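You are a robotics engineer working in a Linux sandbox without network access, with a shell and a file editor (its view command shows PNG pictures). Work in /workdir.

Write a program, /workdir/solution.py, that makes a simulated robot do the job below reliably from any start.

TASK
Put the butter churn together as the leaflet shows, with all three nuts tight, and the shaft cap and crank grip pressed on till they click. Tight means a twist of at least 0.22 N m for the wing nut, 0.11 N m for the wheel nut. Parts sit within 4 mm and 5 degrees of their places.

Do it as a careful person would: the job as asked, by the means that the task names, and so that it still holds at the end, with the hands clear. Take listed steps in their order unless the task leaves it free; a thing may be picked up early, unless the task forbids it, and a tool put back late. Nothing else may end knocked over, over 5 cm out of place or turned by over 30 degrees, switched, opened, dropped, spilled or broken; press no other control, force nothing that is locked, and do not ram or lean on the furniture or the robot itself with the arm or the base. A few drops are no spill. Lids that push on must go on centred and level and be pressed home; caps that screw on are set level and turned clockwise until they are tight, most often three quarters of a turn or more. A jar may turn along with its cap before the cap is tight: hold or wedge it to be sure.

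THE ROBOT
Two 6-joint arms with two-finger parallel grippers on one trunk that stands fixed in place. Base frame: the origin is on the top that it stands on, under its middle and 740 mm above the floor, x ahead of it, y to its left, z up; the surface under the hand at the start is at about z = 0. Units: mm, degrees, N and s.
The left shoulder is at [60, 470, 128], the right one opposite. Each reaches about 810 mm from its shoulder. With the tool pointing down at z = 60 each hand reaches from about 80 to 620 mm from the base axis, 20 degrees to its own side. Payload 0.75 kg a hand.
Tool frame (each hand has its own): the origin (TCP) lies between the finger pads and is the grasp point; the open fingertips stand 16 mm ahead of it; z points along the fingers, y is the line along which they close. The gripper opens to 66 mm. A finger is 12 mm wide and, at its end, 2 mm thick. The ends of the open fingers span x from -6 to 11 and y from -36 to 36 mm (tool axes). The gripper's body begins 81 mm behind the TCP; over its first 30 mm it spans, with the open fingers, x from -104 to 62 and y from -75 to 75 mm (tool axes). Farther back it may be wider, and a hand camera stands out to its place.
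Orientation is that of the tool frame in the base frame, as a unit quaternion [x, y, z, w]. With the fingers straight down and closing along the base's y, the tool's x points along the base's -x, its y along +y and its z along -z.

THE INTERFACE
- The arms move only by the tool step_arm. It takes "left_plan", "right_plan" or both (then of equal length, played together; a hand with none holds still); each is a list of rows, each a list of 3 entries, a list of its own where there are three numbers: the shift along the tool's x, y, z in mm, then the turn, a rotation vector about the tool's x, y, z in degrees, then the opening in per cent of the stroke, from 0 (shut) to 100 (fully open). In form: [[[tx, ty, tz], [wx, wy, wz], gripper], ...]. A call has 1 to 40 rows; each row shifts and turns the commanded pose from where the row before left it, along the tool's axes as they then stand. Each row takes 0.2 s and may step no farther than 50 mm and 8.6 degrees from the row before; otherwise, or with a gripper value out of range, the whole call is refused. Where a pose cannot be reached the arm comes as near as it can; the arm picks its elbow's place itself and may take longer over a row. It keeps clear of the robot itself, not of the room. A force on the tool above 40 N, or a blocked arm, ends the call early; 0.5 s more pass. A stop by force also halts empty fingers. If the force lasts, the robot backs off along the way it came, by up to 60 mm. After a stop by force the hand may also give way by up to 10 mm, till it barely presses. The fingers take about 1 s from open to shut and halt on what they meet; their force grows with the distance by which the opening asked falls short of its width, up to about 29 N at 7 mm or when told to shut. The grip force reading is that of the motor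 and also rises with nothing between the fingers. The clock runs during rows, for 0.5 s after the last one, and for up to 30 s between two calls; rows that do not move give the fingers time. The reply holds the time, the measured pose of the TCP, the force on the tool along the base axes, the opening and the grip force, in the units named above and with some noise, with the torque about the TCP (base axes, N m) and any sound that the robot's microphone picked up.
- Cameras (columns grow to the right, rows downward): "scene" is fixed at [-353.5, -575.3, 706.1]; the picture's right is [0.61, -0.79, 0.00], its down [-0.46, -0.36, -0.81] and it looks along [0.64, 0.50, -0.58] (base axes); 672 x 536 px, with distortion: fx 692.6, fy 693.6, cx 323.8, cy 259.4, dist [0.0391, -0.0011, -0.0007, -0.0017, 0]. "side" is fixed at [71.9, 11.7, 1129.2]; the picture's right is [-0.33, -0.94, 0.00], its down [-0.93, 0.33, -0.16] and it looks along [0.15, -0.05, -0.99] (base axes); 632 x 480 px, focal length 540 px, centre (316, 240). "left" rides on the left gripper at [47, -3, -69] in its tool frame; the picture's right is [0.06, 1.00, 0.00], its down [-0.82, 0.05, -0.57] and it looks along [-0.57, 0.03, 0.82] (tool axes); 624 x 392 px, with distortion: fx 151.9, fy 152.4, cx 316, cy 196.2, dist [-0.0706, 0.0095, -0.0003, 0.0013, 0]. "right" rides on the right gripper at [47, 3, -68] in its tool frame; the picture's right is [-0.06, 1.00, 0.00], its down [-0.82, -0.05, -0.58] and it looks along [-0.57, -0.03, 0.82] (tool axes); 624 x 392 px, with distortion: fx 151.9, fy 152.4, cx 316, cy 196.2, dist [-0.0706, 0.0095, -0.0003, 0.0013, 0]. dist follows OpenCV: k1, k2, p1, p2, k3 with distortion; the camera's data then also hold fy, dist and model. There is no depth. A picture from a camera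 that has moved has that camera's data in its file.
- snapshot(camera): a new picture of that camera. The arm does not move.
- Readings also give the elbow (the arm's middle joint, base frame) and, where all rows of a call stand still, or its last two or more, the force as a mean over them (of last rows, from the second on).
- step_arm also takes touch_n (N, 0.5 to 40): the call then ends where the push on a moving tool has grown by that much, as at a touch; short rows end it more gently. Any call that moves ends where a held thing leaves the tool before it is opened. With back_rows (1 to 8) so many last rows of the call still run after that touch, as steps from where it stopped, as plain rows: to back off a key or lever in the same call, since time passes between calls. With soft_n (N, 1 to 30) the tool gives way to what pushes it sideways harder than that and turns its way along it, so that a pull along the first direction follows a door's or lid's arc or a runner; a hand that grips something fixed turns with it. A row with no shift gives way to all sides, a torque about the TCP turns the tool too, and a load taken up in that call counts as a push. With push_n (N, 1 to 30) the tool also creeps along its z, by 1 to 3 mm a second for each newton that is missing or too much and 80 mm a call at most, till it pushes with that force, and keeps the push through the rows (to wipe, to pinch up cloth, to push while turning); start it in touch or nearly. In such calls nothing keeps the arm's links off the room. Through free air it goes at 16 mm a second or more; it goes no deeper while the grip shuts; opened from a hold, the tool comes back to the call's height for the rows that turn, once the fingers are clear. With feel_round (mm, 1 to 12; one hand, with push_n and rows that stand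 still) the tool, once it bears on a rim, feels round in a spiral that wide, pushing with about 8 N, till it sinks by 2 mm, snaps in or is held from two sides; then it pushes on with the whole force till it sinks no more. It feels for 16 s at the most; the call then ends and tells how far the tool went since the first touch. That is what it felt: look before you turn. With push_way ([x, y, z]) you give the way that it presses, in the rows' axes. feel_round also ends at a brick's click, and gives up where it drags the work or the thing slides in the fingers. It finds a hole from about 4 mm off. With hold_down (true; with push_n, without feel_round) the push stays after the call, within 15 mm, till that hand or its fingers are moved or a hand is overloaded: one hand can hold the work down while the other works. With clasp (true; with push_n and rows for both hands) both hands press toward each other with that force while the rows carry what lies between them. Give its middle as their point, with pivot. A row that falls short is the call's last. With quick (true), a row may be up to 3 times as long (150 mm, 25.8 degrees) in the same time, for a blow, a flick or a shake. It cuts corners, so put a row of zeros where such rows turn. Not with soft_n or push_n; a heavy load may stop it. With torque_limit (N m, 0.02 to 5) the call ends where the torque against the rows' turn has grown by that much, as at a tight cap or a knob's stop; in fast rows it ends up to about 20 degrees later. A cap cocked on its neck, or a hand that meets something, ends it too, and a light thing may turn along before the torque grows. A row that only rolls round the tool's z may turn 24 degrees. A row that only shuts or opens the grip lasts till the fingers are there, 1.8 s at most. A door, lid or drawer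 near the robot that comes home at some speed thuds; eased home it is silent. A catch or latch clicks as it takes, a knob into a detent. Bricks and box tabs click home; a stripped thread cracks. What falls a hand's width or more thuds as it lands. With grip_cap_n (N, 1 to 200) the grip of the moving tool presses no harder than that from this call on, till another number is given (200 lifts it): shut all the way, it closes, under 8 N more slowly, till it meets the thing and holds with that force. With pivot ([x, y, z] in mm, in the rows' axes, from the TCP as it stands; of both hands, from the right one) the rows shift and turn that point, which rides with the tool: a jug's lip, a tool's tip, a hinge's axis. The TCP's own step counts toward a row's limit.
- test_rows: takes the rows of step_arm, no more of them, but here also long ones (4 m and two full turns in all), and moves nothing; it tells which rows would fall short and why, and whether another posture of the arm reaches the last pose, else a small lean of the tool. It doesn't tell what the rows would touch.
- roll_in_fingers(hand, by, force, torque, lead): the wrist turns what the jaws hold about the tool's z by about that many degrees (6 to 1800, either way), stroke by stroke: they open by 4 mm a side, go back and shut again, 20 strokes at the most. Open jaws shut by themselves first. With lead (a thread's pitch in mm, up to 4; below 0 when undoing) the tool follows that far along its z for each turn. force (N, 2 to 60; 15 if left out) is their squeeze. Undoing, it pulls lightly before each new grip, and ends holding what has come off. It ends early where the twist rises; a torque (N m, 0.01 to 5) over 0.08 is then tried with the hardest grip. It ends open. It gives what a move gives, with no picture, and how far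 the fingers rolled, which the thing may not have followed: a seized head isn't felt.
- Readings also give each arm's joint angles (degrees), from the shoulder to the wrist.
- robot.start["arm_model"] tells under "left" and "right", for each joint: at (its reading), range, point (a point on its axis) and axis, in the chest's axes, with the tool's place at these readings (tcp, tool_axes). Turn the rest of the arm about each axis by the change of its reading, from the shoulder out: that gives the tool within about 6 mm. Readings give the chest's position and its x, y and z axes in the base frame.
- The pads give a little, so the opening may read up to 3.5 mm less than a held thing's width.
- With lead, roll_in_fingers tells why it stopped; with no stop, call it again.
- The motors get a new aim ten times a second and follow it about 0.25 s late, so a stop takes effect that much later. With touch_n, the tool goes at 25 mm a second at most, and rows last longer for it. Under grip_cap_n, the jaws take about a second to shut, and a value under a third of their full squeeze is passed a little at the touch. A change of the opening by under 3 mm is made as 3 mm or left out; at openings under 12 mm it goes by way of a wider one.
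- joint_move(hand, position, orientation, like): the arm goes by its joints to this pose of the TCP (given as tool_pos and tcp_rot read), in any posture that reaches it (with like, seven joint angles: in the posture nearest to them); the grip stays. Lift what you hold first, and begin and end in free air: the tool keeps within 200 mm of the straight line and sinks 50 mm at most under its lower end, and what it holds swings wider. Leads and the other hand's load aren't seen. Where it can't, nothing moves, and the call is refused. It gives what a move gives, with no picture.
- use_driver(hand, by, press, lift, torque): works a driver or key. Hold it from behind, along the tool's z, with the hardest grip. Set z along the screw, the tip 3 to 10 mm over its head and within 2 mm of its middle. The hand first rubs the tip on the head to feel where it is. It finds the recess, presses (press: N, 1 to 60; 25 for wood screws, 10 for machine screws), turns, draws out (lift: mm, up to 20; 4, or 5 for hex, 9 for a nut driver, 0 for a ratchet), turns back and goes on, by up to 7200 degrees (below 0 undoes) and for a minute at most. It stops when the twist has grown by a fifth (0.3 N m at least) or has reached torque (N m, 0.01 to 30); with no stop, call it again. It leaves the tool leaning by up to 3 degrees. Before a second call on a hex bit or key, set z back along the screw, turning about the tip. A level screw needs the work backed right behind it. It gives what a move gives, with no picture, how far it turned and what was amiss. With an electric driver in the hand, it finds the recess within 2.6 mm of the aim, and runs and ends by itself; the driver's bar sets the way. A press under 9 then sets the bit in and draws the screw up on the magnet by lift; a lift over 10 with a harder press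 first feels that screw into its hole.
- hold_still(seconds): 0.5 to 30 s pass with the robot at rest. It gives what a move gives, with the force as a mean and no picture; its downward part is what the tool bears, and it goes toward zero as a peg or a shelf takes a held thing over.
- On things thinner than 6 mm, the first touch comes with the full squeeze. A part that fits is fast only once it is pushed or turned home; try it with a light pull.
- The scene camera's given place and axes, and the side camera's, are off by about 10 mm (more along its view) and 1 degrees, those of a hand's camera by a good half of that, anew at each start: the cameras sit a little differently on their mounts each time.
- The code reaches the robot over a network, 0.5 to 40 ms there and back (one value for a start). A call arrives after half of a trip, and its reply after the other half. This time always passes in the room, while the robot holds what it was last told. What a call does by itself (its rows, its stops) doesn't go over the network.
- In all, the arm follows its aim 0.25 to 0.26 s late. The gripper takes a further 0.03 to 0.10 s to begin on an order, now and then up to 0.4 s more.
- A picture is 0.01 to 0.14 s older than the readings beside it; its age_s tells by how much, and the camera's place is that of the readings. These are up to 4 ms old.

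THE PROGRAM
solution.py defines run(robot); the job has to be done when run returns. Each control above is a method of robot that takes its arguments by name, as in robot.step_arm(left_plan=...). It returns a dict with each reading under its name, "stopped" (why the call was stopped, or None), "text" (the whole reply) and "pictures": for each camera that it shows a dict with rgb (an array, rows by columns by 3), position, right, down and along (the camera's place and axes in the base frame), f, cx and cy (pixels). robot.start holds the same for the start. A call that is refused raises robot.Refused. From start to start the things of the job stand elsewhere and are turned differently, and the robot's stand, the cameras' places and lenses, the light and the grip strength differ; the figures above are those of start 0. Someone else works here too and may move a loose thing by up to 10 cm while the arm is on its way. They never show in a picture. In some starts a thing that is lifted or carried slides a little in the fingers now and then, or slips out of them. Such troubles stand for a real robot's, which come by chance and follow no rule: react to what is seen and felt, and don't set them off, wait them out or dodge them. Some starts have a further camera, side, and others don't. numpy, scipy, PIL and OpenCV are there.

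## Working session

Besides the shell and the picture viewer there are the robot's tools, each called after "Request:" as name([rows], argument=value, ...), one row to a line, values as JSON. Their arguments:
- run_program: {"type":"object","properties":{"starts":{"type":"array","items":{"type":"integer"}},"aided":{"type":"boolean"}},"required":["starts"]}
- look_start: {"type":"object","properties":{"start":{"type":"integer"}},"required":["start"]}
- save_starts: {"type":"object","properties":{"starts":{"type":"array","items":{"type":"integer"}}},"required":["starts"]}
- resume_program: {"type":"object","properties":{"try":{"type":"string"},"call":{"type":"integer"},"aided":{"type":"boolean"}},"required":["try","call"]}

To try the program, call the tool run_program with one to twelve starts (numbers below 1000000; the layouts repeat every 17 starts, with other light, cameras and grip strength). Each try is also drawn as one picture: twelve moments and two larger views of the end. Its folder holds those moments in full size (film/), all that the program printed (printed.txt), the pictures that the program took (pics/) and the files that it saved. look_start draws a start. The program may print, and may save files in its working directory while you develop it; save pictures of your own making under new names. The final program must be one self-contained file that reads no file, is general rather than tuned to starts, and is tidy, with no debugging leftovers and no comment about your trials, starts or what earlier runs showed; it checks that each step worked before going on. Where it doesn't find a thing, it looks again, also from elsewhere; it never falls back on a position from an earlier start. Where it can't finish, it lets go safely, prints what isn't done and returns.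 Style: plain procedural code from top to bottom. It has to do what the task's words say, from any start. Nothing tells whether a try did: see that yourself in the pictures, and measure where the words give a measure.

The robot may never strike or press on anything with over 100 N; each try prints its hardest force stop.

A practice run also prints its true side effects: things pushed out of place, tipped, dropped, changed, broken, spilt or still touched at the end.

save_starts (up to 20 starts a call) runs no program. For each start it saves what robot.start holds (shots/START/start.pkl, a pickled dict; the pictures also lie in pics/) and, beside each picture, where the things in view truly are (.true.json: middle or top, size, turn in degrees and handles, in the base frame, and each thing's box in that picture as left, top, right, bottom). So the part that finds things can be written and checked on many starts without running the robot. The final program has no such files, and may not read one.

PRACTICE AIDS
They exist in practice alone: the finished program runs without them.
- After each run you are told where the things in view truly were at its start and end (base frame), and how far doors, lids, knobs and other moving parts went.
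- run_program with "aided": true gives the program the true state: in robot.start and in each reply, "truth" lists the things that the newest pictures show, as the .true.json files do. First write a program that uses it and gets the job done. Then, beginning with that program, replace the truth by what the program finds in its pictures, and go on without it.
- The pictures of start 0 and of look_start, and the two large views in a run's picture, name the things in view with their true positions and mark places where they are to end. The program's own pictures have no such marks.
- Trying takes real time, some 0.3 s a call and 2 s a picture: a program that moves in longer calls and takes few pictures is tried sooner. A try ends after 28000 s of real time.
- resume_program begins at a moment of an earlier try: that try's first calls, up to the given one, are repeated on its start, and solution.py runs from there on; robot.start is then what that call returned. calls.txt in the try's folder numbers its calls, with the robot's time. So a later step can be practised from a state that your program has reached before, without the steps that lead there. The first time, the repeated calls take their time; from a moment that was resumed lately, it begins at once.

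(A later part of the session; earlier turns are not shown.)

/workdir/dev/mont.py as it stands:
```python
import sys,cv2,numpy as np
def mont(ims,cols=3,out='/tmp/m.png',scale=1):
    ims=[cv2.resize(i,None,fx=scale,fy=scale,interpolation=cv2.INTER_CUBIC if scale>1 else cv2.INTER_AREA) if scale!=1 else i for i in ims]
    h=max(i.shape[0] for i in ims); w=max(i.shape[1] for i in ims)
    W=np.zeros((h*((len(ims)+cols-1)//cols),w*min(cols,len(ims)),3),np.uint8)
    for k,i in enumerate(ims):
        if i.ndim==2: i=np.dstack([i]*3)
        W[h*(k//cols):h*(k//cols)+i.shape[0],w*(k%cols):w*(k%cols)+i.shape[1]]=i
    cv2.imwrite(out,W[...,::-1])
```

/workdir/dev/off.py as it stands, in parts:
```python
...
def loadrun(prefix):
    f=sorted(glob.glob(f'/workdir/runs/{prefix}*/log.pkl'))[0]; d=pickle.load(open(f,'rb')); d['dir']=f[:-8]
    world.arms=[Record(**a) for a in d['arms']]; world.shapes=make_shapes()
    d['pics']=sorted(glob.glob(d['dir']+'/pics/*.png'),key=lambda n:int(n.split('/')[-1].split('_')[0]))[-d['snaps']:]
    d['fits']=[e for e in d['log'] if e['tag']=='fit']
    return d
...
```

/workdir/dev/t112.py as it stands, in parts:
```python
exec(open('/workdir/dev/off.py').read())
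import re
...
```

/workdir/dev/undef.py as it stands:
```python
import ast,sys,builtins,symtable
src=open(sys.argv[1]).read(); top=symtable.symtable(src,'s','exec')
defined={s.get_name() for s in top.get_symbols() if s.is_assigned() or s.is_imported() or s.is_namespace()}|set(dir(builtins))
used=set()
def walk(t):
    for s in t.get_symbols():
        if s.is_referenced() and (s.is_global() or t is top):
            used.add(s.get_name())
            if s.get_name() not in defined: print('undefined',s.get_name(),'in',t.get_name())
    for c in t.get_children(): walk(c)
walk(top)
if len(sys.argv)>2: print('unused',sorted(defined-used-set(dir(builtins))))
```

Request:
run_program(starts=[191,192,193,194,195,196,197,198,199,200,201,202], aided=false)

```text
start 191: the program ran to its end; ended at 2827 s after 1532 calls; force stops 0; side effects: none; picture: runs/060_start191/film.png
truly, at the start (base frame, mm): churn base middle [274.0, 61.0, 74.0], turned -74.0 degrees; churn jar middle [274.0, 255.0, 56.0], turned 67.0 degrees; churn shaft middle [400.0, 230.0, 83.0], turned -90.0 degrees; churn paddle middle [462.0, 350.0, 15.0], turned -98.0 degrees; churn paddle middle [527.0, 541.0, 15.0], turned -152.0 degrees; seal ring middle [289.0, 564.0, 7.0], turned -7.0 degrees; churn lid middle [181.0, -174.0, 28.0], turned -86.0 degrees; small pinion middle [378.0, -280.0, 8.0], turned 135.0 degrees; spacer bush middle [380.0, -160.0, 6.0], turned 61.0 degrees; crank wheel middle [271.0, -357.0, 14.0], turned 99.0 degrees; cork stopper middle [71.0, 157.0, 13.0], turned -52.0 degrees; wing nut middle [127.0, 53.0, 8.0], turned 42.0 degrees; wing nut middle [450.0, -125.0, 8.0], turned 84.0 degrees; shaft cap middle [318.0, 473.0, 8.0], turned 149.0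 degrees; wheel nut middle [425.0, 42.0, 11.0], turned -177.0 degrees; crank grip middle [470.0, 237.0, 10.0], turned 132.0 degrees
truly, at the end (base frame, mm): churn base middle [246.0, 78.0, 74.0], turned -77.0 degrees; churn jar middle [246.0, 77.0, 66.0], turned 54.0 degrees; churn shaft middle [246.0, 77.0, 96.0], turned -100.0 degrees; churn paddle middle [246.0, 77.0, 62.0], turned -100.0 degrees; churn paddle middle [245.0, 77.0, 92.0], turned 169.0 degrees; seal ring middle [246.0, 77.0, 118.0], turned -93.0 degrees; churn lid middle [249.0, 79.0, 152.0], turned -77.0 degrees; small pinion middle [246.0, 77.0, 159.0], turned 166.0 degrees; spacer bush middle [296.0, 89.0, 145.0], turned 123.0 degrees; crank wheel middle [296.0, 89.0, 165.0], turned 97.0 degrees; cork stopper middle [213.0, 70.0, 140.0], turned 56.0 degrees; wing nut middle [262.0, 8.0, 149.0], turned -90.0 degrees; wing nut middle [230.0, 149.0, 149.0], turned -180.0 degrees; shaft cap middle [246.0, 77.0, 175.0], turned 95.0 degrees; wheel nut middle [296.0, 90.0, 183.0], turned -19.0 degrees; crank grip middle [292.0, 118.0, 188.0], turned -51.0 degrees
Trying again: the fingers have not got hold of the wing nut
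The churn is put together.

start 192: the program ran to its end; ended at 2676 s after 1397 calls; force stops 0; side effects: none; picture: runs/060_start192/film.png
truly, at the start (base frame, mm): churn base middle [290.0, 0.0, 74.0], turned -81.0 degrees; churn jar middle [99.0, 176.0, 56.0], turned -91.0 degrees; churn shaft middle [350.0, 180.0, 83.0], turned -90.0 degrees; churn paddle middle [301.0, 447.0, 15.0], turned 84.0 degrees; churn paddle middle [543.0, 333.0, 15.0], turned -63.0 degrees; seal ring middle [329.0, 291.0, 7.0], turned 174.0 degrees; churn lid middle [35.0, -187.0, 28.0], turned -101.0 degrees; small pinion middle [312.0, -444.0, 8.0], turned 159.0 degrees; spacer bush middle [377.0, -438.0, 6.0], turned -175.0 degrees; crank wheel middle [308.0, -291.0, 14.0], turned 164.0 degrees; cork stopper middle [418.0, -37.0, 13.0], turned -137.0 degrees; wing nut middle [369.0, -204.0, 8.0], turned -95.0 degrees; wing nut middle [175.0, -162.0, 8.0], turned -156.0 degrees; shaft cap middle [115.0, -50.0, 8.0], turned 108.0 degrees; wheel nut middle [416.0, -173.0, 11.0], turned -54.0 degrees; crank grip middle [175.0, -74.0, 10.0], turned -76.0 degrees
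truly, at the end (base frame, mm): churn base middle [260.0, 81.0, 74.0], turned -70.0 degrees; churn jar middle [260.0, 82.0, 66.0], turned -77.0 degrees; churn shaft middle [259.0, 81.0, 96.0], turned -107.0 degrees; churn paddle middle [259.0, 81.0, 92.0], turned -17.0 degrees; churn paddle middle [259.0, 81.0, 62.0], turned 163.0 degrees; seal ring middle [261.0, 82.0, 118.0], turned 157.0 degrees; churn lid middle [263.0, 82.0, 152.0], turned -70.0 degrees; small pinion middle [259.0, 80.0, 159.0], turned -17.0 degrees; crank wheel middle [308.0, 97.0, 165.0], turned 106.0 degrees; cork stopper middle [228.0, 69.0, 140.0], turned -35.0 degrees; wing nut middle [235.0, 149.0, 149.0], turned -167.0 degrees; wing nut middle [284.0, 14.0, 149.0], turned 38.0 degrees; shaft cap middle [259.0, 80.0, 175.0], turned 125.0 degrees; wheel nut middle [307.0, 98.0, 183.0], turned -76.0 degrees; crank grip middle [300.0, 125.0, 188.0], turned -25.0 degrees; poaching cup middle [290.0, 835.0, 24.0], turned -10.0 degrees
Trying again: the wing nut has slipped out of the fingers
Trying again: the cork has slid in the fingers
The churn is put together.

start 193: the program ran to its end; ended at 3006 s after 1592 calls; force stops 1, the hardest at 40 N; side effects: none; picture: runs/060_start193/film.png
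truly, at the start (base frame, mm): churn base middle [280.0, 46.0, 74.0], turned -102.0 degrees; churn jar middle [217.0, 312.0, 56.0], turned -160.0 degrees; churn shaft middle [400.0, 230.0, 83.0], turned -90.0 degrees; churn paddle middle [524.0, 362.0, 15.0], turned 2.0 degrees; churn paddle middle [378.0, 546.0, 15.0], turned -142.0 degrees; seal ring middle [231.0, 497.0, 7.0], turned -160.0 degrees; churn lid middle [304.0, -165.0, 28.0], turned -90.0 degrees; small pinion middle [157.0, -138.0, 8.0], turned -92.0 degrees; spacer bush middle [421.0, -328.0, 6.0], turned -63.0 degrees; crank wheel middle [94.0, -300.0, 14.0], turned 32.0 degrees; cork stopper middle [143.0, 186.0, 13.0], turned 117.0 degrees; wing nut middle [97.0, 69.0, 8.0], turned -164.0 degrees; wing nut middle [340.0, -335.0, 8.0], turned 39.0 degrees; shaft cap middle [444.0, 123.0, 8.0], turned 149.0 degrees; wheel nut middle [547.0, -219.0, 11.0], turned 82.0 degrees; crank grip middle [425.0, -1.0, 10.0], turned -159.0 degrees
truly, at the end (base frame, mm): churn base middle [273.0, 70.0, 74.0], turned -92.0 degrees; churn jar middle [272.0, 70.0, 66.0], turned 167.0 degrees; churn paddle middle [272.0, 70.0, 62.0], turned -101.0 degrees; churn paddle middle [272.0, 70.0, 92.0], turned 169.0 degrees; seal ring middle [271.0, 69.0, 118.0], turned 36.0 degrees; churn lid middle [276.0, 70.0, 152.0], turned -92.0 degrees; small pinion middle [272.0, 71.0, 159.0], turned 1.0 degrees; crank wheel middle [323.0, 69.0, 164.0], turned -77.0 degrees; cork stopper middle [239.0, 72.0, 140.0], turned 162.0 degrees; wing nut middle [270.0, -2.0, 149.0], turned 61.0 degrees; wing nut middle [276.0, 142.0, 149.0], turned 5.0 degrees; shaft cap middle [272.0, 71.0, 175.0], turned 141.0 degrees; wheel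 nut middle [323.0, 69.0, 183.0], turned 52.0 degrees; crank grip middle [330.0, 41.0, 188.0], turned -179.0 degrees
Trying again: the grip has not clicked
The churn is put together.

start 194: the program ran to its end; ended at 3019 s after 1695 calls; force stops 0; side effects: none; picture: runs/060_start194/film.png
truly, at the start (base frame, mm): churn base middle [425.0, 88.0, 74.0], turned 85.0 degrees; churn jar middle [230.0, 272.0, 56.0], turned 76.0 degrees; churn shaft middle [450.0, 230.0, 83.0], turned -90.0 degrees; churn paddle middle [541.0, 270.0, 15.0], turned -12.0 degrees; churn paddle middle [484.0, 417.0, 15.0], turned 143.0 degrees; seal ring middle [312.0, 461.0, 7.0], turned -87.0 degrees; churn lid middle [353.0, -148.0, 28.0], turned -86.0 degrees; small pinion middle [241.0, -258.0, 8.0], turned -143.0 degrees; spacer bush middle [395.0, -311.0, 6.0], turned 108.0 degrees; crank wheel middle [288.0, -359.0, 14.0], turned -169.0 degrees; cork stopper middle [285.0, 22.0, 13.0], turned -16.0 degrees; wing nut middle [502.0, -81.0, 8.0], turned -168.0 degrees; wing nut middle [463.0, -203.0, 8.0], turned 175.0 degrees; shaft cap middle [306.0, 100.0, 8.0], turned -34.0 degrees; wheel nut middle [542.0, -311.0, 11.0], turned 43.0 degrees; crank grip middle [152.0, -25.0, 10.0], turned -67.0 degrees
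truly, at the end (base frame, mm): churn base middle [336.0, 122.0, 74.0], turned 109.0 degrees; churn jar middle [336.0, 123.0, 66.0], turned 58.0 degrees; churn shaft middle [336.0, 123.0, 96.0], turned -116.0 degrees; churn paddle middle [336.0, 122.0, 62.0], turned -117.0 degrees; churn paddle middle [336.0, 123.0, 92.0], turned 64.0 degrees; seal ring middle [335.0, 123.0, 118.0], turned -132.0 degrees; churn lid middle [339.0, 124.0, 152.0], turned -71.0 degrees; small pinion middle [335.0, 123.0, 159.0], turned -19.0 degrees; spacer bush middle [384.0, 139.0, 145.0], turned 139.0 degrees; crank wheel middle [384.0, 139.0, 165.0], turned -45.0 degrees; cork stopper middle [305.0, 112.0, 140.0], turned 62.0 degrees; wing nut middle [312.0, 190.0, 149.0], turned 20.0 degrees; wing nut middle [359.0, 54.0, 149.0], turned 93.0 degrees; shaft cap middle [335.0, 123.0, 175.0], turned -17.0 degrees; wheel nut middle [384.0, 139.0, 183.0], turned 35.0 degrees; crank grip middle [404.0, 119.0, 188.0], turned 34.0 degrees
Trying again: the wheel has slipped out of the fingers
The churn is put together.

start 195: the program ran to its end; ended at 2875 s after 1626 calls; force stops 0; side effects: none; picture: runs/060_start195/film.png
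truly, at the start (base frame, mm): churn base middle [320.0, -47.0, 74.0], turned -89.0 degrees; churn jar middle [303.0, 142.0, 56.0], turned -174.0 degrees; churn shaft middle [400.0, 130.0, 83.0], turned -90.0 degrees; churn paddle middle [289.0, 365.0, 15.0], turned 125.0 degrees; churn paddle middle [440.0, 322.0, 15.0], turned 149.0 degrees; seal ring middle [120.0, 146.0, 7.0], turned -3.0 degrees; churn lid middle [100.0, -265.0, 28.0], turned -176.0 degrees; small pinion middle [414.0, -403.0, 8.0], turned -137.0 degrees; spacer bush middle [458.0, -268.0, 6.0], turned -93.0 degrees; crank wheel middle [300.0, -217.0, 14.0], turned -113.0 degrees; cork stopper middle [393.0, -201.0, 13.0], turned -33.0 degrees; wing nut middle [91.0, -32.0, 8.0], turned -45.0 degrees; wing nut middle [443.0, 57.0, 8.0], turned -83.0 degrees; shaft cap middle [152.0, -35.0, 8.0], turned 137.0 degrees; wheel nut middle [407.0, -519.0, 11.0], turned 162.0 degrees; crank grip middle [191.0, -116.0, 10.0], turned 2.0 degrees
truly, at the end (base frame, mm): churn base middle [270.0, 81.0, 74.0], turned -70.0 degrees; churn jar middle [270.0, 80.0, 66.0], turned 177.0 degrees; churn shaft middle [269.0, 81.0, 96.0], turned -96.0 degrees; churn paddle middle [269.0, 81.0, 92.0], turned 84.0 degrees; churn paddle middle [270.0, 80.0, 62.0], turned 84.0 degrees; seal ring middle [269.0, 80.0, 118.0], turned 27.0 degrees; churn lid middle [272.0, 82.0, 152.0], turned -69.0 degrees; small pinion middle [270.0, 81.0, 159.0], turned 85.0 degrees; crank wheel middle [316.0, 99.0, 164.0], turned 63.0 degrees; cork stopper middle [238.0, 69.0, 140.0], turned -47.0 degrees; wing nut middle [245.0, 149.0, 149.0], turned -172.0 degrees; wing nut middle [295.0, 14.0, 149.0], turned -89.0 degrees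; shaft cap middle [269.0, 81.0, 175.0], turned 152.0 degrees; wheel nut middle [317.0, 99.0, 183.0], turned 70.0 degrees; crank grip middle [330.0, 125.0, 188.0], turned -46.0 degrees; poaching cup middle [340.0, 785.0, 24.0], turned -10.0 degrees
The churn is put together.

start 196: the program ran to its end; ended at 2809 s after 1518 calls; force stops 0; side effects: none; picture: runs/060_start196/film.png
truly, at the start (base frame, mm): churn base middle [330.0, 13.0, 74.0], turned -93.0 degrees; churn jar middle [329.0, 239.0, 56.0], turned -6.0 degrees; churn shaft middle [450.0, 180.0, 83.0], turned -90.0 degrees; churn paddle middle [545.0, 288.0, 15.0], turned -66.0 degrees; churn paddle middle [499.0, 448.0, 15.0], turned 19.0 degrees; seal ring middle [338.0, 422.0, 7.0], turned 133.0 degrees; churn lid middle [302.0, -211.0, 28.0], turned -90.0 degrees; small pinion middle [418.0, -346.0, 8.0], turned 45.0 degrees; spacer bush middle [430.0, -228.0, 6.0], turned 157.0 degrees; crank wheel middle [609.0, -457.0, 14.0], turned 40.0 degrees; cork stopper middle [221.0, 174.0, 13.0], turned 16.0 degrees; wing nut middle [448.0, -28.0, 8.0], turned 122.0 degrees; wing nut middle [511.0, -425.0, 8.0], turned 8.0 degrees; shaft cap middle [200.0, 292.0, 8.0], turned -69.0 degrees; wheel nut middle [594.0, -308.0, 11.0], turned -77.0 degrees; crank grip middle [130.0, -68.0, 10.0], turned 177.0 degrees
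truly, at the end (base frame, mm): churn base middle [302.0, 86.0, 74.0], turned -75.0 degrees; churn jar middle [301.0, 85.0, 66.0], turned -30.0 degrees; churn shaft middle [301.0, 86.0, 96.0], turned -85.0 degrees; churn paddle middle [301.0, 86.0, 62.0], turned -85.0 degrees; churn paddle middle [301.0, 87.0, 92.0], turned 5.0 degrees; seal ring middle [301.0, 85.0, 118.0], turned 89.0 degrees; churn lid middle [305.0, 88.0, 152.0], turned -75.0 degrees; small pinion middle [301.0, 87.0, 159.0], turned -173.0 degrees; spacer bush middle [351.0, 100.0, 145.0], turned -98.0 degrees; crank wheel middle [352.0, 99.0, 165.0], turned 100.0 degrees; cork stopper middle [270.0, 78.0, 140.0], turned 77.0 degrees; wing nut middle [321.0, 17.0, 149.0], turned -79.0 degrees; wing nut middle [283.0, 156.0, 149.0], turned -151.0 degrees; shaft cap middle [301.0, 87.0, 175.0], turned -83.0 degrees; wheel nut middle [351.0, 100.0, 183.0], turned -52.0 degrees; crank grip middle [346.0, 128.0, 188.0], turned -3.0 degrees
The churn is put together.

start 197: the program ran to its end; ended at 2819 s after 1526 calls; force stops 0; side effects: none; picture: runs/060_start197/film.png
truly, at the start (base frame, mm): churn base middle [301.0, 55.0, 74.0], turned -90.0 degrees; churn jar middle [143.0, 214.0, 56.0], turned -127.0 degrees; churn shaft middle [400.0, 230.0, 83.0], turned -90.0 degrees; churn paddle middle [424.0, 323.0, 15.0], turned -173.0 degrees; churn paddle middle [542.0, 481.0, 15.0], turned -96.0 degrees; seal ring middle [238.0, 464.0, 7.0], turned -114.0 degrees; churn lid middle [181.0, -219.0, 28.0], turned 101.0 degrees; small pinion middle [517.0, -230.0, 8.0], turned 139.0 degrees; spacer bush middle [463.0, -183.0, 6.0], turned 35.0 degrees; crank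 wheel middle [324.0, -475.0, 14.0], turned -88.0 degrees; cork stopper middle [313.0, -153.0, 13.0], turned 122.0 degrees; wing nut middle [473.0, -93.0, 8.0], turned 156.0 degrees; wing nut middle [396.0, 113.0, 8.0], turned 100.0 degrees; shaft cap middle [465.0, 109.0, 8.0], turned -100.0 degrees; wheel nut middle [452.0, -231.0, 11.0], turned -71.0 degrees; crank grip middle [311.0, 269.0, 10.0], turned 43.0 degrees
truly, at the end (base frame, mm): churn base middle [290.0, 88.0, 74.0], turned -83.0 degrees; churn jar middle [291.0, 88.0, 66.0], turned -142.0 degrees; churn shaft middle [291.0, 88.0, 96.0], turned -121.0 degrees; churn paddle middle [290.0, 88.0, 92.0], turned 149.0 degrees; churn paddle middle [290.0, 88.0, 62.0], turned 149.0 degrees; seal ring middle [292.0, 88.0, 118.0], turned -130.0 degrees; churn lid middle [294.0, 89.0, 152.0], turned -83.0 degrees; small pinion middle [290.0, 88.0, 159.0], turned 142.0 degrees; crank wheel middle [342.0, 94.0, 165.0], turned 96.0 degrees; cork stopper middle [258.0, 84.0, 140.0], turned 150.0 degrees; wing nut middle [281.0, 160.0, 149.0], turned 23.0 degrees; wing nut middle [300.0, 17.0, 149.0], turned -72.0 degrees; shaft cap middle [290.0, 88.0, 175.0], turned -87.0 degrees; wheel nut middle [341.0, 94.0, 183.0], turned 164.0 degrees; crank grip middle [339.0, 123.0, 188.0], turned -23.0 degrees
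Trying again: the lid does not sit in its place
Trying again: the lid does not sit in its place
Trying again: the lid has to be put on anew
Trying again: the lid has slipped out of the fingers
The churn is put together.

start 198: the program ran to its end; ended at 3186 s after 1733 calls; force stops 0; side effects: none; picture: runs/060_start198/film.png
truly, at the start (base frame, mm): churn base middle [410.0, 31.0, 74.0], turned -34.0 degrees; churn jar middle [177.0, 107.0, 56.0], turned -80.0 degrees; churn shaft middle [450.0, 180.0, 83.0], turned -90.0 degrees; churn paddle middle [489.0, 403.0, 15.0], turned -82.0 degrees; churn paddle middle [398.0, 275.0, 15.0], turned 169.0 degrees; seal ring middle [214.0, 397.0, 7.0], turned 111.0 degrees; churn lid middle [402.0, -261.0, 28.0], turned -77.0 degrees; small pinion middle [271.0, -158.0, 8.0], turned -90.0 degrees; spacer bush middle [539.0, -442.0, 6.0], turned 167.0 degrees; crank wheel middle [569.0, -306.0, 14.0], turned -41.0 degrees; cork stopper middle [317.0, 236.0, 13.0], turned -98.0 degrees; wing nut middle [129.0, -219.0, 8.0], turned -56.0 degrees; wing nut middle [663.0, -372.0, 8.0], turned 134.0 degrees; shaft cap middle [522.0, 266.0, 8.0], turned 173.0 degrees; wheel nut middle [502.0, -132.0, 11.0], turned 107.0 degrees; crank grip middle [172.0, -101.0, 10.0], turned -97.0 degrees
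truly, at the end (base frame, mm): churn base middle [329.0, 122.0, 74.0], turned -47.0 degrees; churn jar middle [330.0, 120.0, 66.0], turned -65.0 degrees; churn shaft middle [330.0, 122.0, 96.0], turned -102.0 degrees; churn paddle middle [330.0, 121.0, 62.0], turned -102.0 degrees; churn paddle middle [330.0, 121.0, 92.0], turned 169.0 degrees; seal ring middle [331.0, 120.0, 118.0], turned 21.0 degrees; churn lid middle [332.0, 125.0, 152.0], turned -47.0 degrees; small pinion middle [330.0, 122.0, 159.0], turned -11.0 degrees; spacer bush middle [366.0, 157.0, 145.0], turned -152.0 degrees; crank wheel middle [367.0, 157.0, 165.0], turned 144.0 degrees; cork stopper middle [304.0, 100.0, 140.0], turned 124.0 degrees; wing nut middle [378.0, 69.0, 149.0], turned -56.0 degrees; wing nut middle [279.0, 174.0, 149.0], turned -170.0 degrees; shaft cap middle [329.0, 122.0, 175.0], turned 83.0 degrees; wheel nut middle [366.0, 157.0, 183.0], turned -168.0 degrees; crank grip middle [343.0, 174.0, 188.0], turned 85.0 degrees
Trying again: the fingers have not got hold of the cork
The churn is put together.

start 199: the program ran to its end; ended at 3412 s after 1867 calls; force stops 0; side effects: none; picture: runs/060_start199/film.png
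truly, at the start (base frame, mm): churn base middle [438.0, 29.0, 74.0], turned 124.0 degrees; churn jar middle [203.0, 198.0, 56.0], turned -33.0 degrees; churn shaft middle [450.0, 180.0, 83.0], turned -90.0 degrees; churn paddle middle [549.0, 289.0, 15.0], turned -84.0 degrees; churn paddle middle [540.0, 394.0, 15.0], turned -175.0 degrees; seal ring middle [364.0, 471.0, 7.0], turned -87.0 degrees; churn lid middle [332.0, -247.0, 28.0], turned -87.0 degrees; small pinion middle [353.0, -373.0, 8.0], turned 145.0 degrees; spacer bush middle [435.0, -172.0, 6.0], turned -129.0 degrees; crank wheel middle [387.0, -519.0, 14.0], turned 152.0 degrees; cork stopper middle [215.0, -69.0, 13.0], turned -129.0 degrees; wing nut middle [575.0, -306.0, 8.0], turned -89.0 degrees; wing nut middle [196.0, -185.0, 8.0], turned -15.0 degrees; shaft cap middle [394.0, 210.0, 8.0], turned -44.0 degrees; wheel nut middle [152.0, -121.0, 11.0], turned -68.0 degrees; crank grip middle [335.0, 202.0, 10.0], turned 64.0 degrees
truly, at the end (base frame, mm): churn base middle [335.0, 118.0, 74.0], turned 120.0 degrees; churn jar middle [336.0, 118.0, 66.0], turned -14.0 degrees; churn shaft middle [336.0, 118.0, 96.0], turned -99.0 degrees; churn paddle middle [336.0, 117.0, 62.0], turned 171.0 degrees; churn paddle middle [336.0, 117.0, 92.0], turned 170.0 degrees; seal ring middle [336.0, 118.0, 118.0], turned -130.0 degrees; churn lid middle [339.0, 119.0, 152.0], turned -60.0 degrees; small pinion middle [335.0, 118.0, 159.0], turned -6.0 degrees; spacer bush middle [380.0, 143.0, 145.0], turned -65.0 degrees; crank wheel middle [380.0, 143.0, 164.0], turned -43.0 degrees; cork stopper middle [308.0, 100.0, 140.0], turned -21.0 degrees; wing nut middle [299.0, 180.0, 149.0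], turned 40.0 degrees; wing nut middle [372.0, 56.0, 149.0], turned 65.0 degrees; shaft cap middle [336.0, 118.0, 175.0], turned 95.0 degrees; wheel nut middle [380.0, 143.0, 183.0], turned 128.0 degrees; crank grip middle [401.0, 123.0, 188.0], turned 50.0 degrees
Trying again: the lid has slipped out of the fingers
Trying again: the lid has slipped out of the fingers
Trying again: the wing nut has slipped out of the fingers
Trying again: the pinion has slipped out of the fingers
The churn is put together.

start 200: the program ran to its end; ended at 2478 s after 1327 calls; force stops 0; side effects: none; picture: runs/060_start200/film.png
truly, at the start (base frame, mm): churn base middle [262.0, 86.0, 74.0], turned -108.0 degrees; churn jar middle [123.0, 294.0, 56.0], turned 60.0 degrees; churn shaft middle [350.0, 230.0, 83.0], turned -90.0 degrees; churn paddle middle [455.0, 370.0, 15.0], turned 50.0 degrees; churn paddle middle [441.0, 536.0, 15.0], turned 35.0 degrees; seal ring middle [255.0, 452.0, 7.0], turned 18.0 degrees; churn lid middle [155.0, -157.0, 28.0], turned 84.0 degrees; small pinion middle [281.0, -100.0, 8.0], turned 41.0 degrees; spacer bush middle [260.0, -192.0, 6.0], turned -12.0 degrees; crank wheel middle [303.0, -359.0, 14.0], turned -13.0 degrees; cork stopper middle [385.0, -231.0, 13.0], turned 122.0 degrees; wing nut middle [352.0, -149.0, 8.0], turned -160.0 degrees; wing nut middle [455.0, -319.0, 8.0], turned -13.0 degrees; shaft cap middle [221.0, 306.0, 8.0], turned -172.0 degrees; wheel nut middle [457.0, -225.0, 11.0], turned 88.0 degrees; crank grip middle [322.0, 305.0, 10.0], turned -149.0 degrees
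truly, at the end (base frame, mm): churn base middle [259.0, 88.0, 74.0], turned -110.0 degrees; churn jar middle [258.0, 87.0, 66.0], turned 74.0 degrees; churn paddle middle [259.0, 88.0, 62.0], turned -13.0 degrees; churn paddle middle [258.0, 89.0, 92.0], turned -12.0 degrees; seal ring middle [258.0, 86.0, 118.0], turned -73.0 degrees; churn lid middle [262.0, 88.0, 152.0], turned -110.0 degrees; small pinion middle [259.0, 90.0, 159.0], turned 88.0 degrees; spacer bush middle [307.0, 72.0, 145.0], turned -16.0 degrees; crank wheel middle [307.0, 72.0, 165.0], turned -117.0 degrees; cork stopper middle [228.0, 100.0, 140.0], turned 107.0 degrees; wing nut middle [235.0, 20.0, 149.0], turned 77.0 degrees; wing nut middle [283.0, 156.0, 149.0], turned -171.0 degrees; shaft cap middle [259.0, 90.0, 175.0], turned 180.0 degrees; wheel nut middle [307.0, 72.0, 183.0], turned 27.0 degrees; crank grip middle [294.0, 46.0, 188.0], turned -62.0 degrees
The churn is put together.

start 201: the program ran to its end; ended at 3455 s after 1809 calls; force stops 0; side effects: none; picture: runs/060_start201/film.png
truly, at the start (base frame, mm): churn base middle [388.0, -123.0, 74.0], turned 77.0 degrees; churn jar middle [184.0, 31.0, 56.0], turned 101.0 degrees; churn shaft middle [450.0, 180.0, 83.0], turned -90.0 degrees; churn paddle middle [451.0, 314.0, 15.0], turned -127.0 degrees; churn paddle middle [406.0, 477.0, 15.0], turned -60.0 degrees; seal ring middle [288.0, 324.0, 7.0], turned -88.0 degrees; churn lid middle [170.0, -140.0, 28.0], turned 87.0 degrees; small pinion middle [404.0, -283.0, 8.0], turned -175.0 degrees; spacer bush middle [551.0, -458.0, 6.0], turned 71.0 degrees; crank wheel middle [267.0, -315.0, 14.0], turned 139.0 degrees; cork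 stopper middle [523.0, -143.0, 13.0], turned -77.0 degrees; wing nut middle [604.0, -293.0, 8.0], turned 164.0 degrees; wing nut middle [521.0, -238.0, 8.0], turned -126.0 degrees; shaft cap middle [376.0, 160.0, 8.0], turned -24.0 degrees; wheel nut middle [379.0, -363.0, 11.0], turned -147.0 degrees; crank grip middle [238.0, 145.0, 10.0], turned 58.0 degrees
truly, at the end (base frame, mm): churn base middle [292.0, 104.0, 74.0], turned 118.0 degrees; churn jar middle [292.0, 104.0, 66.0], turned 115.0 degrees; churn shaft middle [292.0, 104.0, 96.0], turned -117.0 degrees; churn paddle middle [291.0, 103.0, 92.0], turned 152.0 degrees; churn paddle middle [292.0, 103.0, 62.0], turned -118.0 degrees; seal ring middle [293.0, 103.0, 118.0], turned -101.0 degrees; churn lid middle [296.0, 105.0, 152.0], turned -62.0 degrees; small pinion middle [291.0, 104.0, 159.0], turned -114.0 degrees; crank wheel middle [337.0, 128.0, 165.0], turned -36.0 degrees; cork stopper middle [263.0, 88.0, 140.0], turned -76.0 degrees; wing nut middle [326.0, 41.0, 149.0], turned 99.0 degrees; wing nut middle [258.0, 168.0, 149.0], turned 41.0 degrees; shaft cap middle [292.0, 104.0, 175.0], turned 18.0 degrees; wheel nut middle [338.0, 128.0, 183.0], turned 79.0 degrees; crank grip middle [361.0, 111.0, 188.0], turned -89.0 degrees; poaching cup middle [390.0, 835.0, 24.0], turned -10.0 degrees
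Trying again: the cap is not where it was
Trying again: the fingers have not got hold of the wing nut
Trying again: the left arm does not reach there
The churn is put together.

start 202: the program ran to its end; ended at 2736 s after 1430 calls; force stops 0; side effects: none; picture: runs/060_start202/film.png
truly, at the start (base frame, mm): churn base middle [221.0, 96.0, 74.0], turned -166.0 degrees; churn jar middle [137.0, 269.0, 56.0], turned -97.0 degrees; churn shaft middle [400.0, 230.0, 83.0], turned -90.0 degrees; churn paddle middle [544.0, 348.0, 15.0], turned -6.0 degrees; churn paddle middle [445.0, 492.0, 15.0], turned 159.0 degrees; seal ring middle [283.0, 311.0, 7.0], turned -161.0 degrees; churn lid middle [331.0, -162.0, 28.0], turned -3.0 degrees; small pinion middle [376.0, -54.0, 8.0], turned -73.0 degrees; spacer bush middle [444.0, -55.0, 6.0], turned 55.0 degrees; crank wheel middle [364.0, -345.0, 14.0], turned -15.0 degrees; cork stopper middle [444.0, 108.0, 13.0], turned -171.0 degrees; wing nut middle [539.0, -238.0, 8.0], turned -147.0 degrees; wing nut middle [390.0, 15.0, 8.0], turned -23.0 degrees; shaft cap middle [431.0, 295.0, 8.0], turned 100.0 degrees; wheel nut middle [500.0, -388.0, 11.0], turned -70.0 degrees; crank grip middle [138.0, -236.0, 10.0], turned 47.0 degrees
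truly, at the end (base frame, mm): churn base middle [222.0, 99.0, 74.0], turned -165.0 degrees; churn jar middle [222.0, 99.0, 66.0], turned -79.0 degrees; churn shaft middle [222.0, 99.0, 96.0], turned -115.0 degrees; churn paddle middle [222.0, 99.0, 62.0], turned 155.0 degrees; churn paddle middle [223.0, 99.0, 92.0], turned 65.0 degrees; seal ring middle [222.0, 99.0, 118.0], turned -174.0 degrees; churn lid middle [224.0, 96.0, 152.0], turned -165.0 degrees; small pinion middle [222.0, 99.0, 159.0], turned -120.0 degrees; crank wheel middle [236.0, 50.0, 164.0], turned 25.0 degrees; cork stopper middle [215.0, 131.0, 140.0], turned 159.0 degrees; wing nut middle [153.0, 80.0, 149.0], turned 74.0 degrees; wing nut middle [292.0, 117.0, 149.0], turned 40.0 degrees; shaft cap middle [223.0, 99.0, 175.0], turned 51.0 degrees; wheel nut middle [236.0, 50.0, 183.0], turned -121.0 degrees; crank grip middle [262.0, 62.0, 188.0], turned 24.0 degrees
Trying again: the wheel nut has slipped out of the fingers
The churn is put together.
```

```bash
cd /workdir; cmp solution.py old/final_060.py && echo same; python3 dev/undef.py solution.py; ls runs/060_start191; ls runs/060_start191/film; head -3 runs/060_start191/calls.txt | cut -c1-300; for d in runs/060_start*; do echo "$(basename $d): $(tail -1 $d/printed.txt) | clicks: $(grep -c -i 'snap\b\|click' $d/calls.txt)"; done
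```

```text
same
calls.txt
film
film.png
pics
printed.txt
solution.py
00_0s.png
01_54s.png
02_109s.png
03_277s.png
04_427s.png
05_657s.png
06_905s.png
07_1133s.png
08_1399s.png
09_1908s.png
10_2350s.png
11_2827s.png
1 0.8 s joint_move
2 2.9 s step_arm
3 3.6 s joint_move
060_start191: The churn is put together. | clicks: 0
060_start192: The churn is put together. | clicks: 0
060_start193: The churn is put together. | clicks: 0
060_start194: The churn is put together. | clicks: 0
060_start195: The churn is put together. | clicks: 0
060_start196: The churn is put together. | clicks: 0
060_start197: The churn is put together. | clicks: 0
060_start198: The churn is put together. | clicks: 0
060_start199: The churn is put together. | clicks: 0
060_start200: The churn is put together. | clicks: 0
060_start201: The churn is put together. | clicks: 0
060_start202: The churn is put together. | clicks: 0
```

View /workdir/runs/060_start193/film.png

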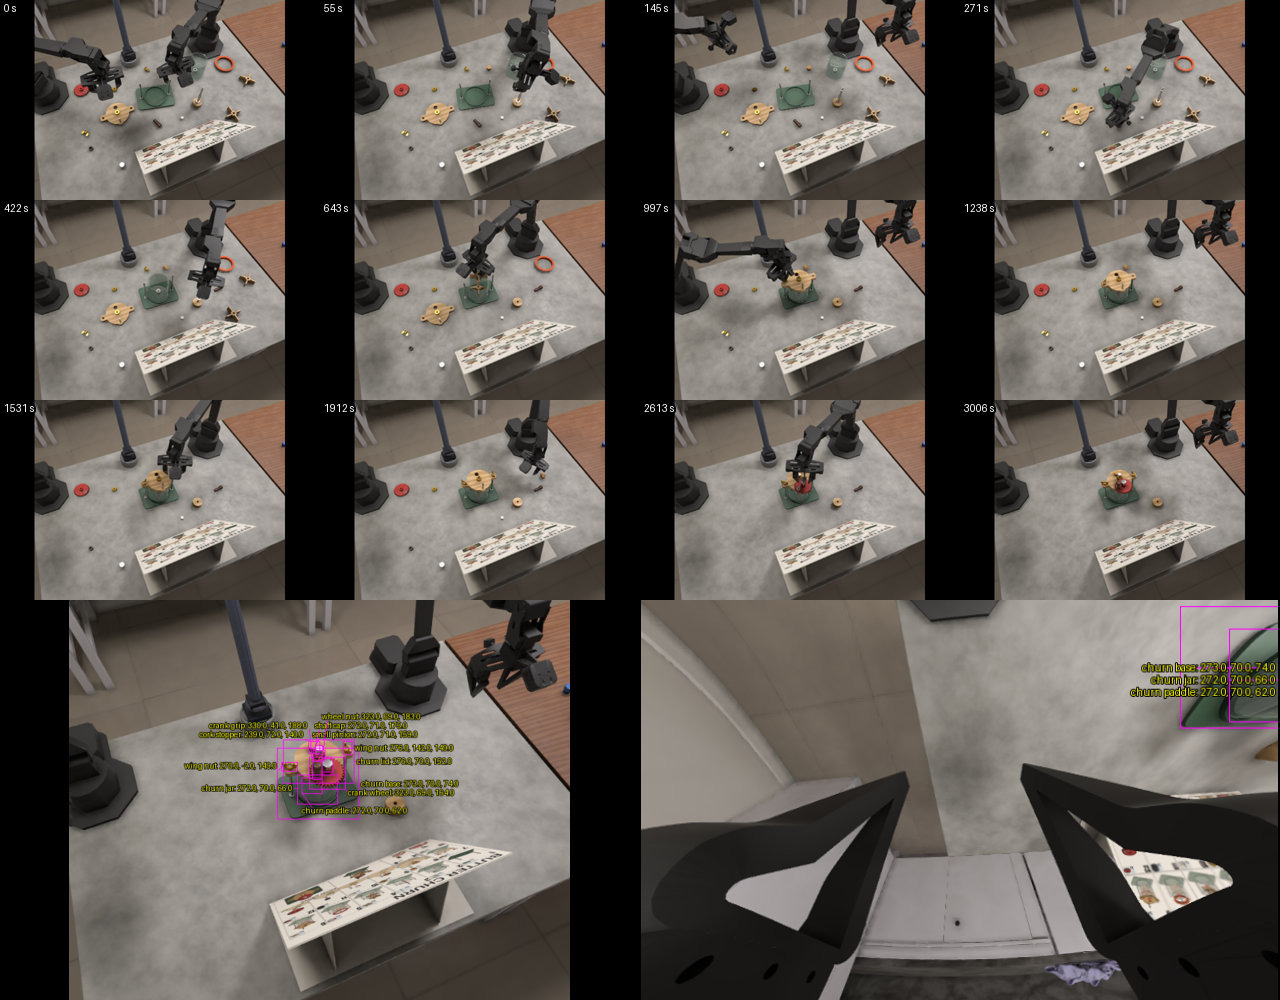

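```bash
cd /workdir; cat > /tmp/ends.py <<'E'
import sys,glob,cv2
sys.path.insert(0,'/workdir/dev')
from mont import mont
A,B=[],[]
for d in sorted(glob.glob('/workdir/runs/060_start*')):
    im=cv2.imread(sorted(glob.glob(d+'/film/*.png'))[-1])[...,::-1].copy(); cv2.putText(im,d[-3:],(5,30),0,1,(255,255,0),2); A.append(im)
    P=sorted(glob.glob(d+'/pics/*.png'),key=lambda n:int(n.split('/')[-1].split('_')[0]))
    im=cv2.imread(P[-2])[...,::-1][0:200,160:470].copy(); im=cv2.resize(im,None,fx=1.5,fy=1.5,interpolation=cv2.INTER_CUBIC)
    cv2.putText(im,d[-3:],(5,25),0,.8,(255,255,0),2); B.append(im)
print(A[0].shape)
mont(A,4,'/tmp/ends.png',0.62); mont(B,3,'/tmp/close.png',1.0)
E
python3 /tmp/ends.py
```

```text
(400, 640, 3)
```

View /tmp/ends.png

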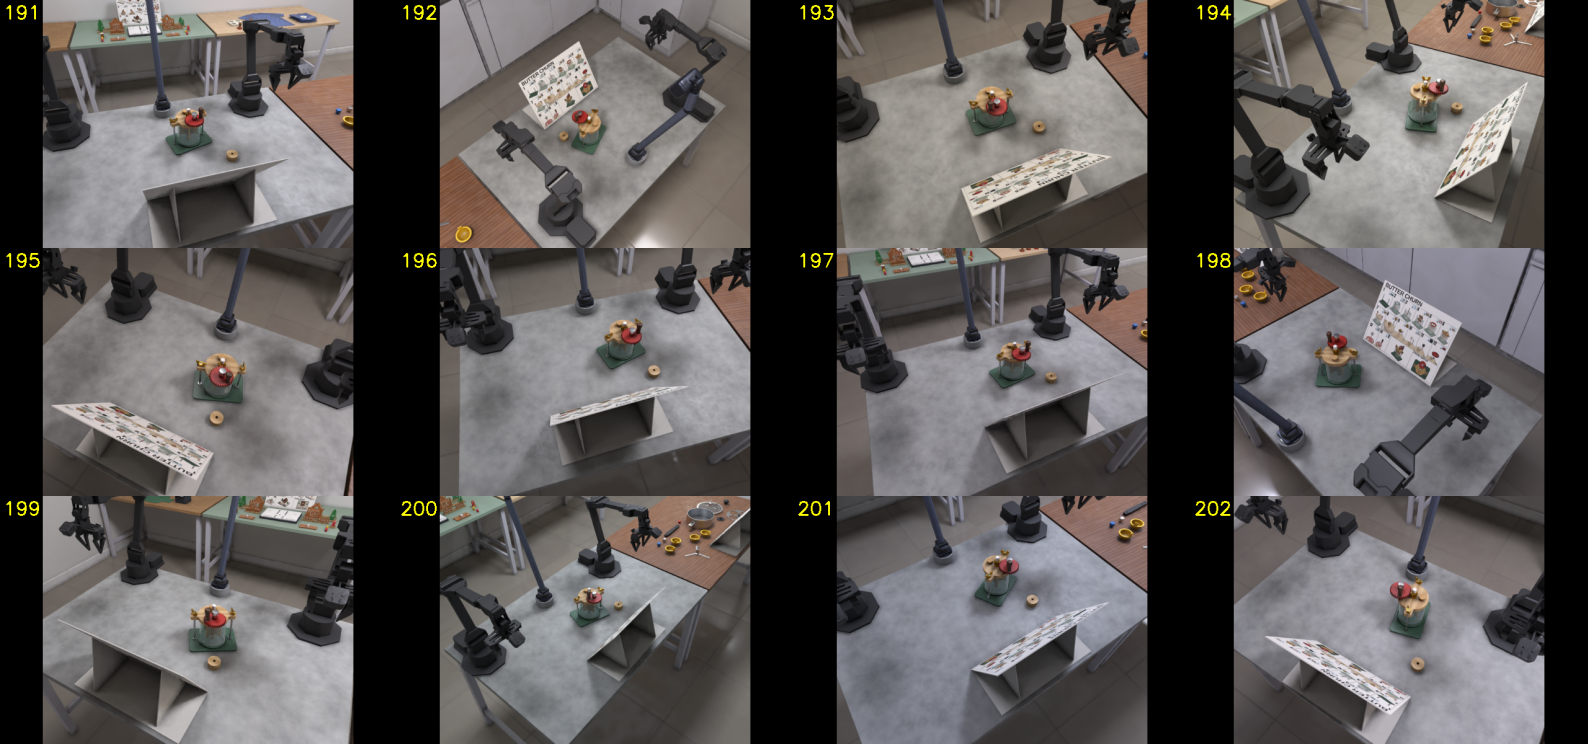

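View /tmp/close.png

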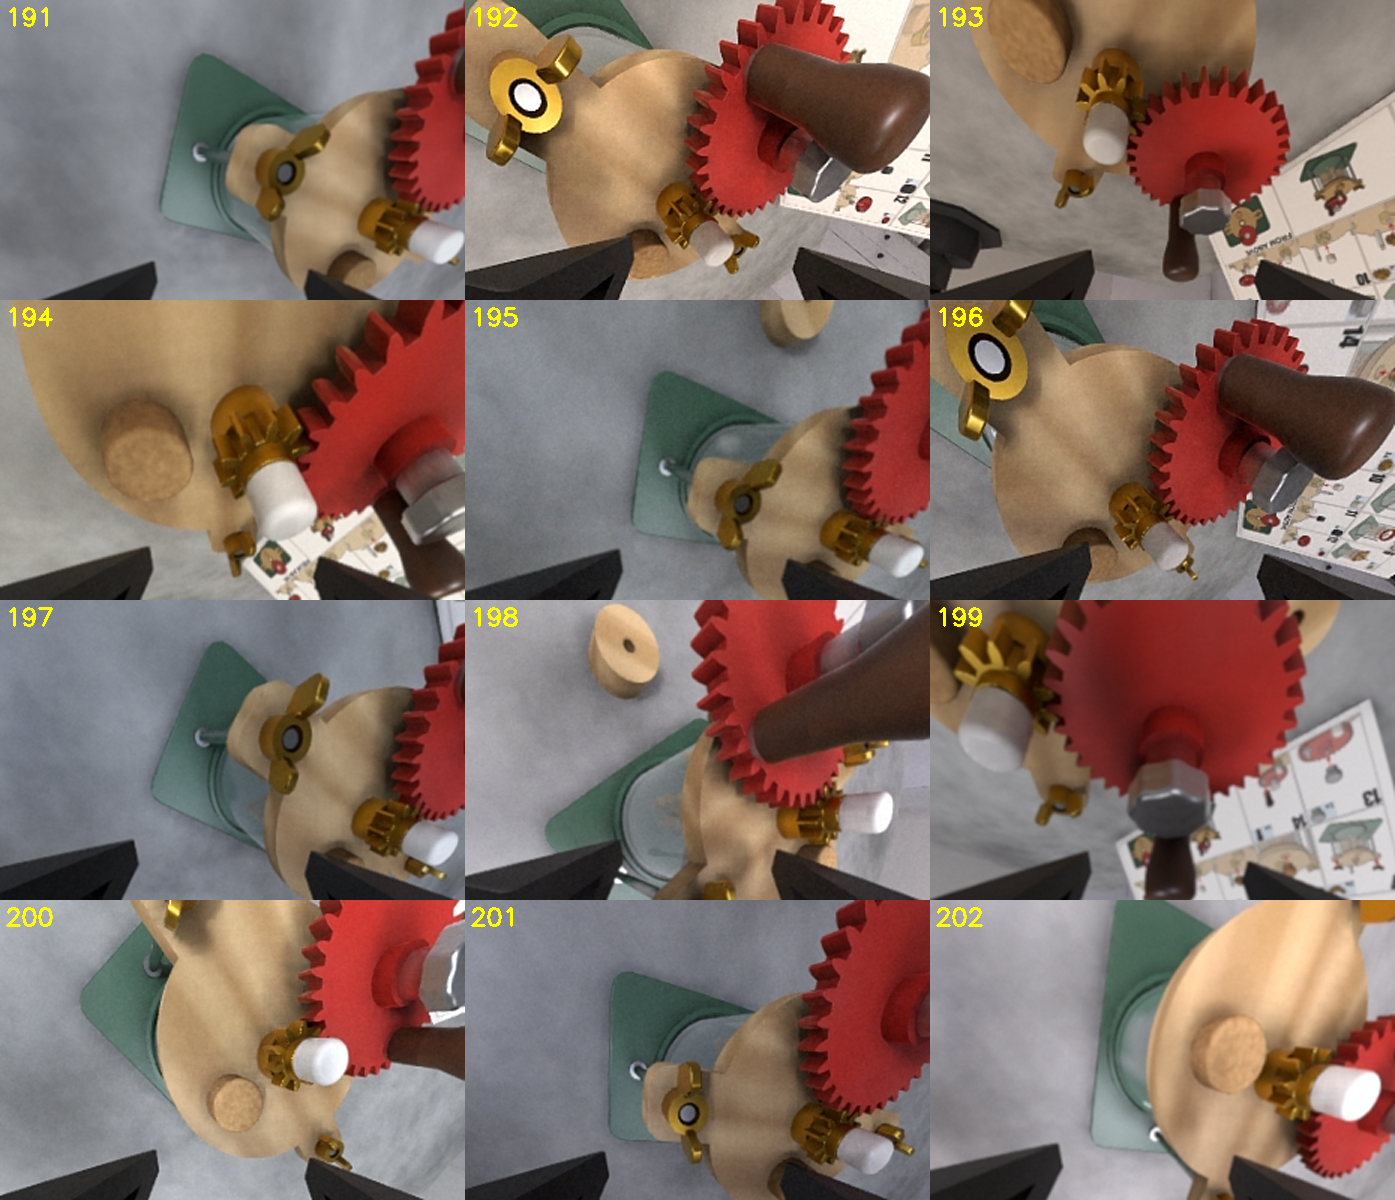

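```bash
cd /workdir; grep -n "open(\|import os\|pickle\|truth\|imwrite\|sleep\|TODO\|debug" solution.py; echo "-- comments naming trials:"; grep -n -i "#.*\(start [0-9]\|trial\|run [0-9]\|earlier\)" solution.py; python3 - <<'E'
import ast,re,glob,numpy as np
t=ast.parse(open('solution.py').read())
for f in t.body:
    if isinstance(f,ast.FunctionDef):
        st={n.id for n in ast.walk(f) if isinstance(n,ast.Name) and isinstance(n.ctx,ast.Store)}|{a.arg for a in f.args.args}
        ld={n.id for n in ast.walk(f) if isinstance(n,ast.Name) and isinstance(n.ctx,ast.Load)}
        if st-ld-{'_'}: print('unused in',f.name,st-ld-{'_'})
for d in sorted(glob.glob('runs/059_start*')):
    s=open(d+'/notes.txt').read(); out=[]
    for step in (9,10,16):
        part=s.split('===== %d '%step)[-1].split('===== %d '%(step+1))[0]
        tw=re.findall(r'^\d+\|\d+ {3,}(-?\d+\.\d+) \d+\.\d+\s*$',part,re.M)
        idle=[float(x) for x in re.findall(r'stroke \d+ False (\S+)',part)]
        out.append('%s (idle %.2f)'%(tw[-1] if tw else '-',np.median(idle+[0.14])))
    print(d[-3:],out)
E
echo "slips: $(cat runs/060_start*/printed.txt | grep -c 'slipped out') in $(grep -l 'slipped out' runs/060_start*/printed.txt | wc -l) tries"; cat runs/060_start*/printed.txt | sort | uniq -c
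```

```text
-- comments naming trials:
178 ['0.61 (idle 0.11)', '1.28 (idle 0.24)', '0.4 (idle 0.09)']
179 ['0.63 (idle 0.14)', '0.68 (idle 0.24)', '0.35 (idle 0.12)']
180 ['0.6 (idle 0.12)', '0.67 (idle 0.25)', '0.47 (idle 0.11)']
181 ['0.69 (idle 0.14)', '1.31 (idle 0.26)', '0.39 (idle 0.12)']
182 ['0.64 (idle 0.13)', '1.35 (idle 0.22)', '0.33 (idle 0.12)']
183 ['0.58 (idle 0.11)', '1.24 (idle 0.14)', '0.32 (idle 0.11)']
184 ['0.78 (idle 0.14)', '0.64 (idle 0.24)', '0.42 (idle 0.12)']
185 ['0.6 (idle 0.13)', '1.01 (idle 0.28)', '0.41 (idle 0.13)']
186 ['0.58 (idle 0.12)', '1.17 (idle 0.20)', '0.39 (idle 0.11)']
187 ['0.67 (idle 0.12)', '0.84 (idle 0.21)', '0.33 (idle 0.11)']
188 ['0.61 (idle 0.12)', '1.0 (idle 0.18)', '0.32 (idle 0.11)']
190 ['0.61 (idle 0.14)', '0.64 (idle 0.21)', '0.42 (idle 0.11)']
slips: 8 in 5 tries
     12 The churn is put together.
      1 Trying again: the cap is not where it was
      1 Trying again: the cork has slid in the fingers
      1 Trying again: the fingers have not got hold of the cork
      2 Trying again: the fingers have not got hold of the wing nut
      1 Trying again: the grip has not clicked
      1 Trying again: the left arm does not reach there
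      2 Trying again: the lid does not sit in its place
      3 Trying again: the lid has slipped out of the fingers
      1 Trying again: the lid has to be put on anew
      1 Trying again: the pinion has slipped out of the fingers
      1 Trying again: the wheel has slipped out of the fingers
      1 Trying again: the wheel nut has slipped out of the fingers
      2 Trying again: the wing nut has slipped out of the fingers
```

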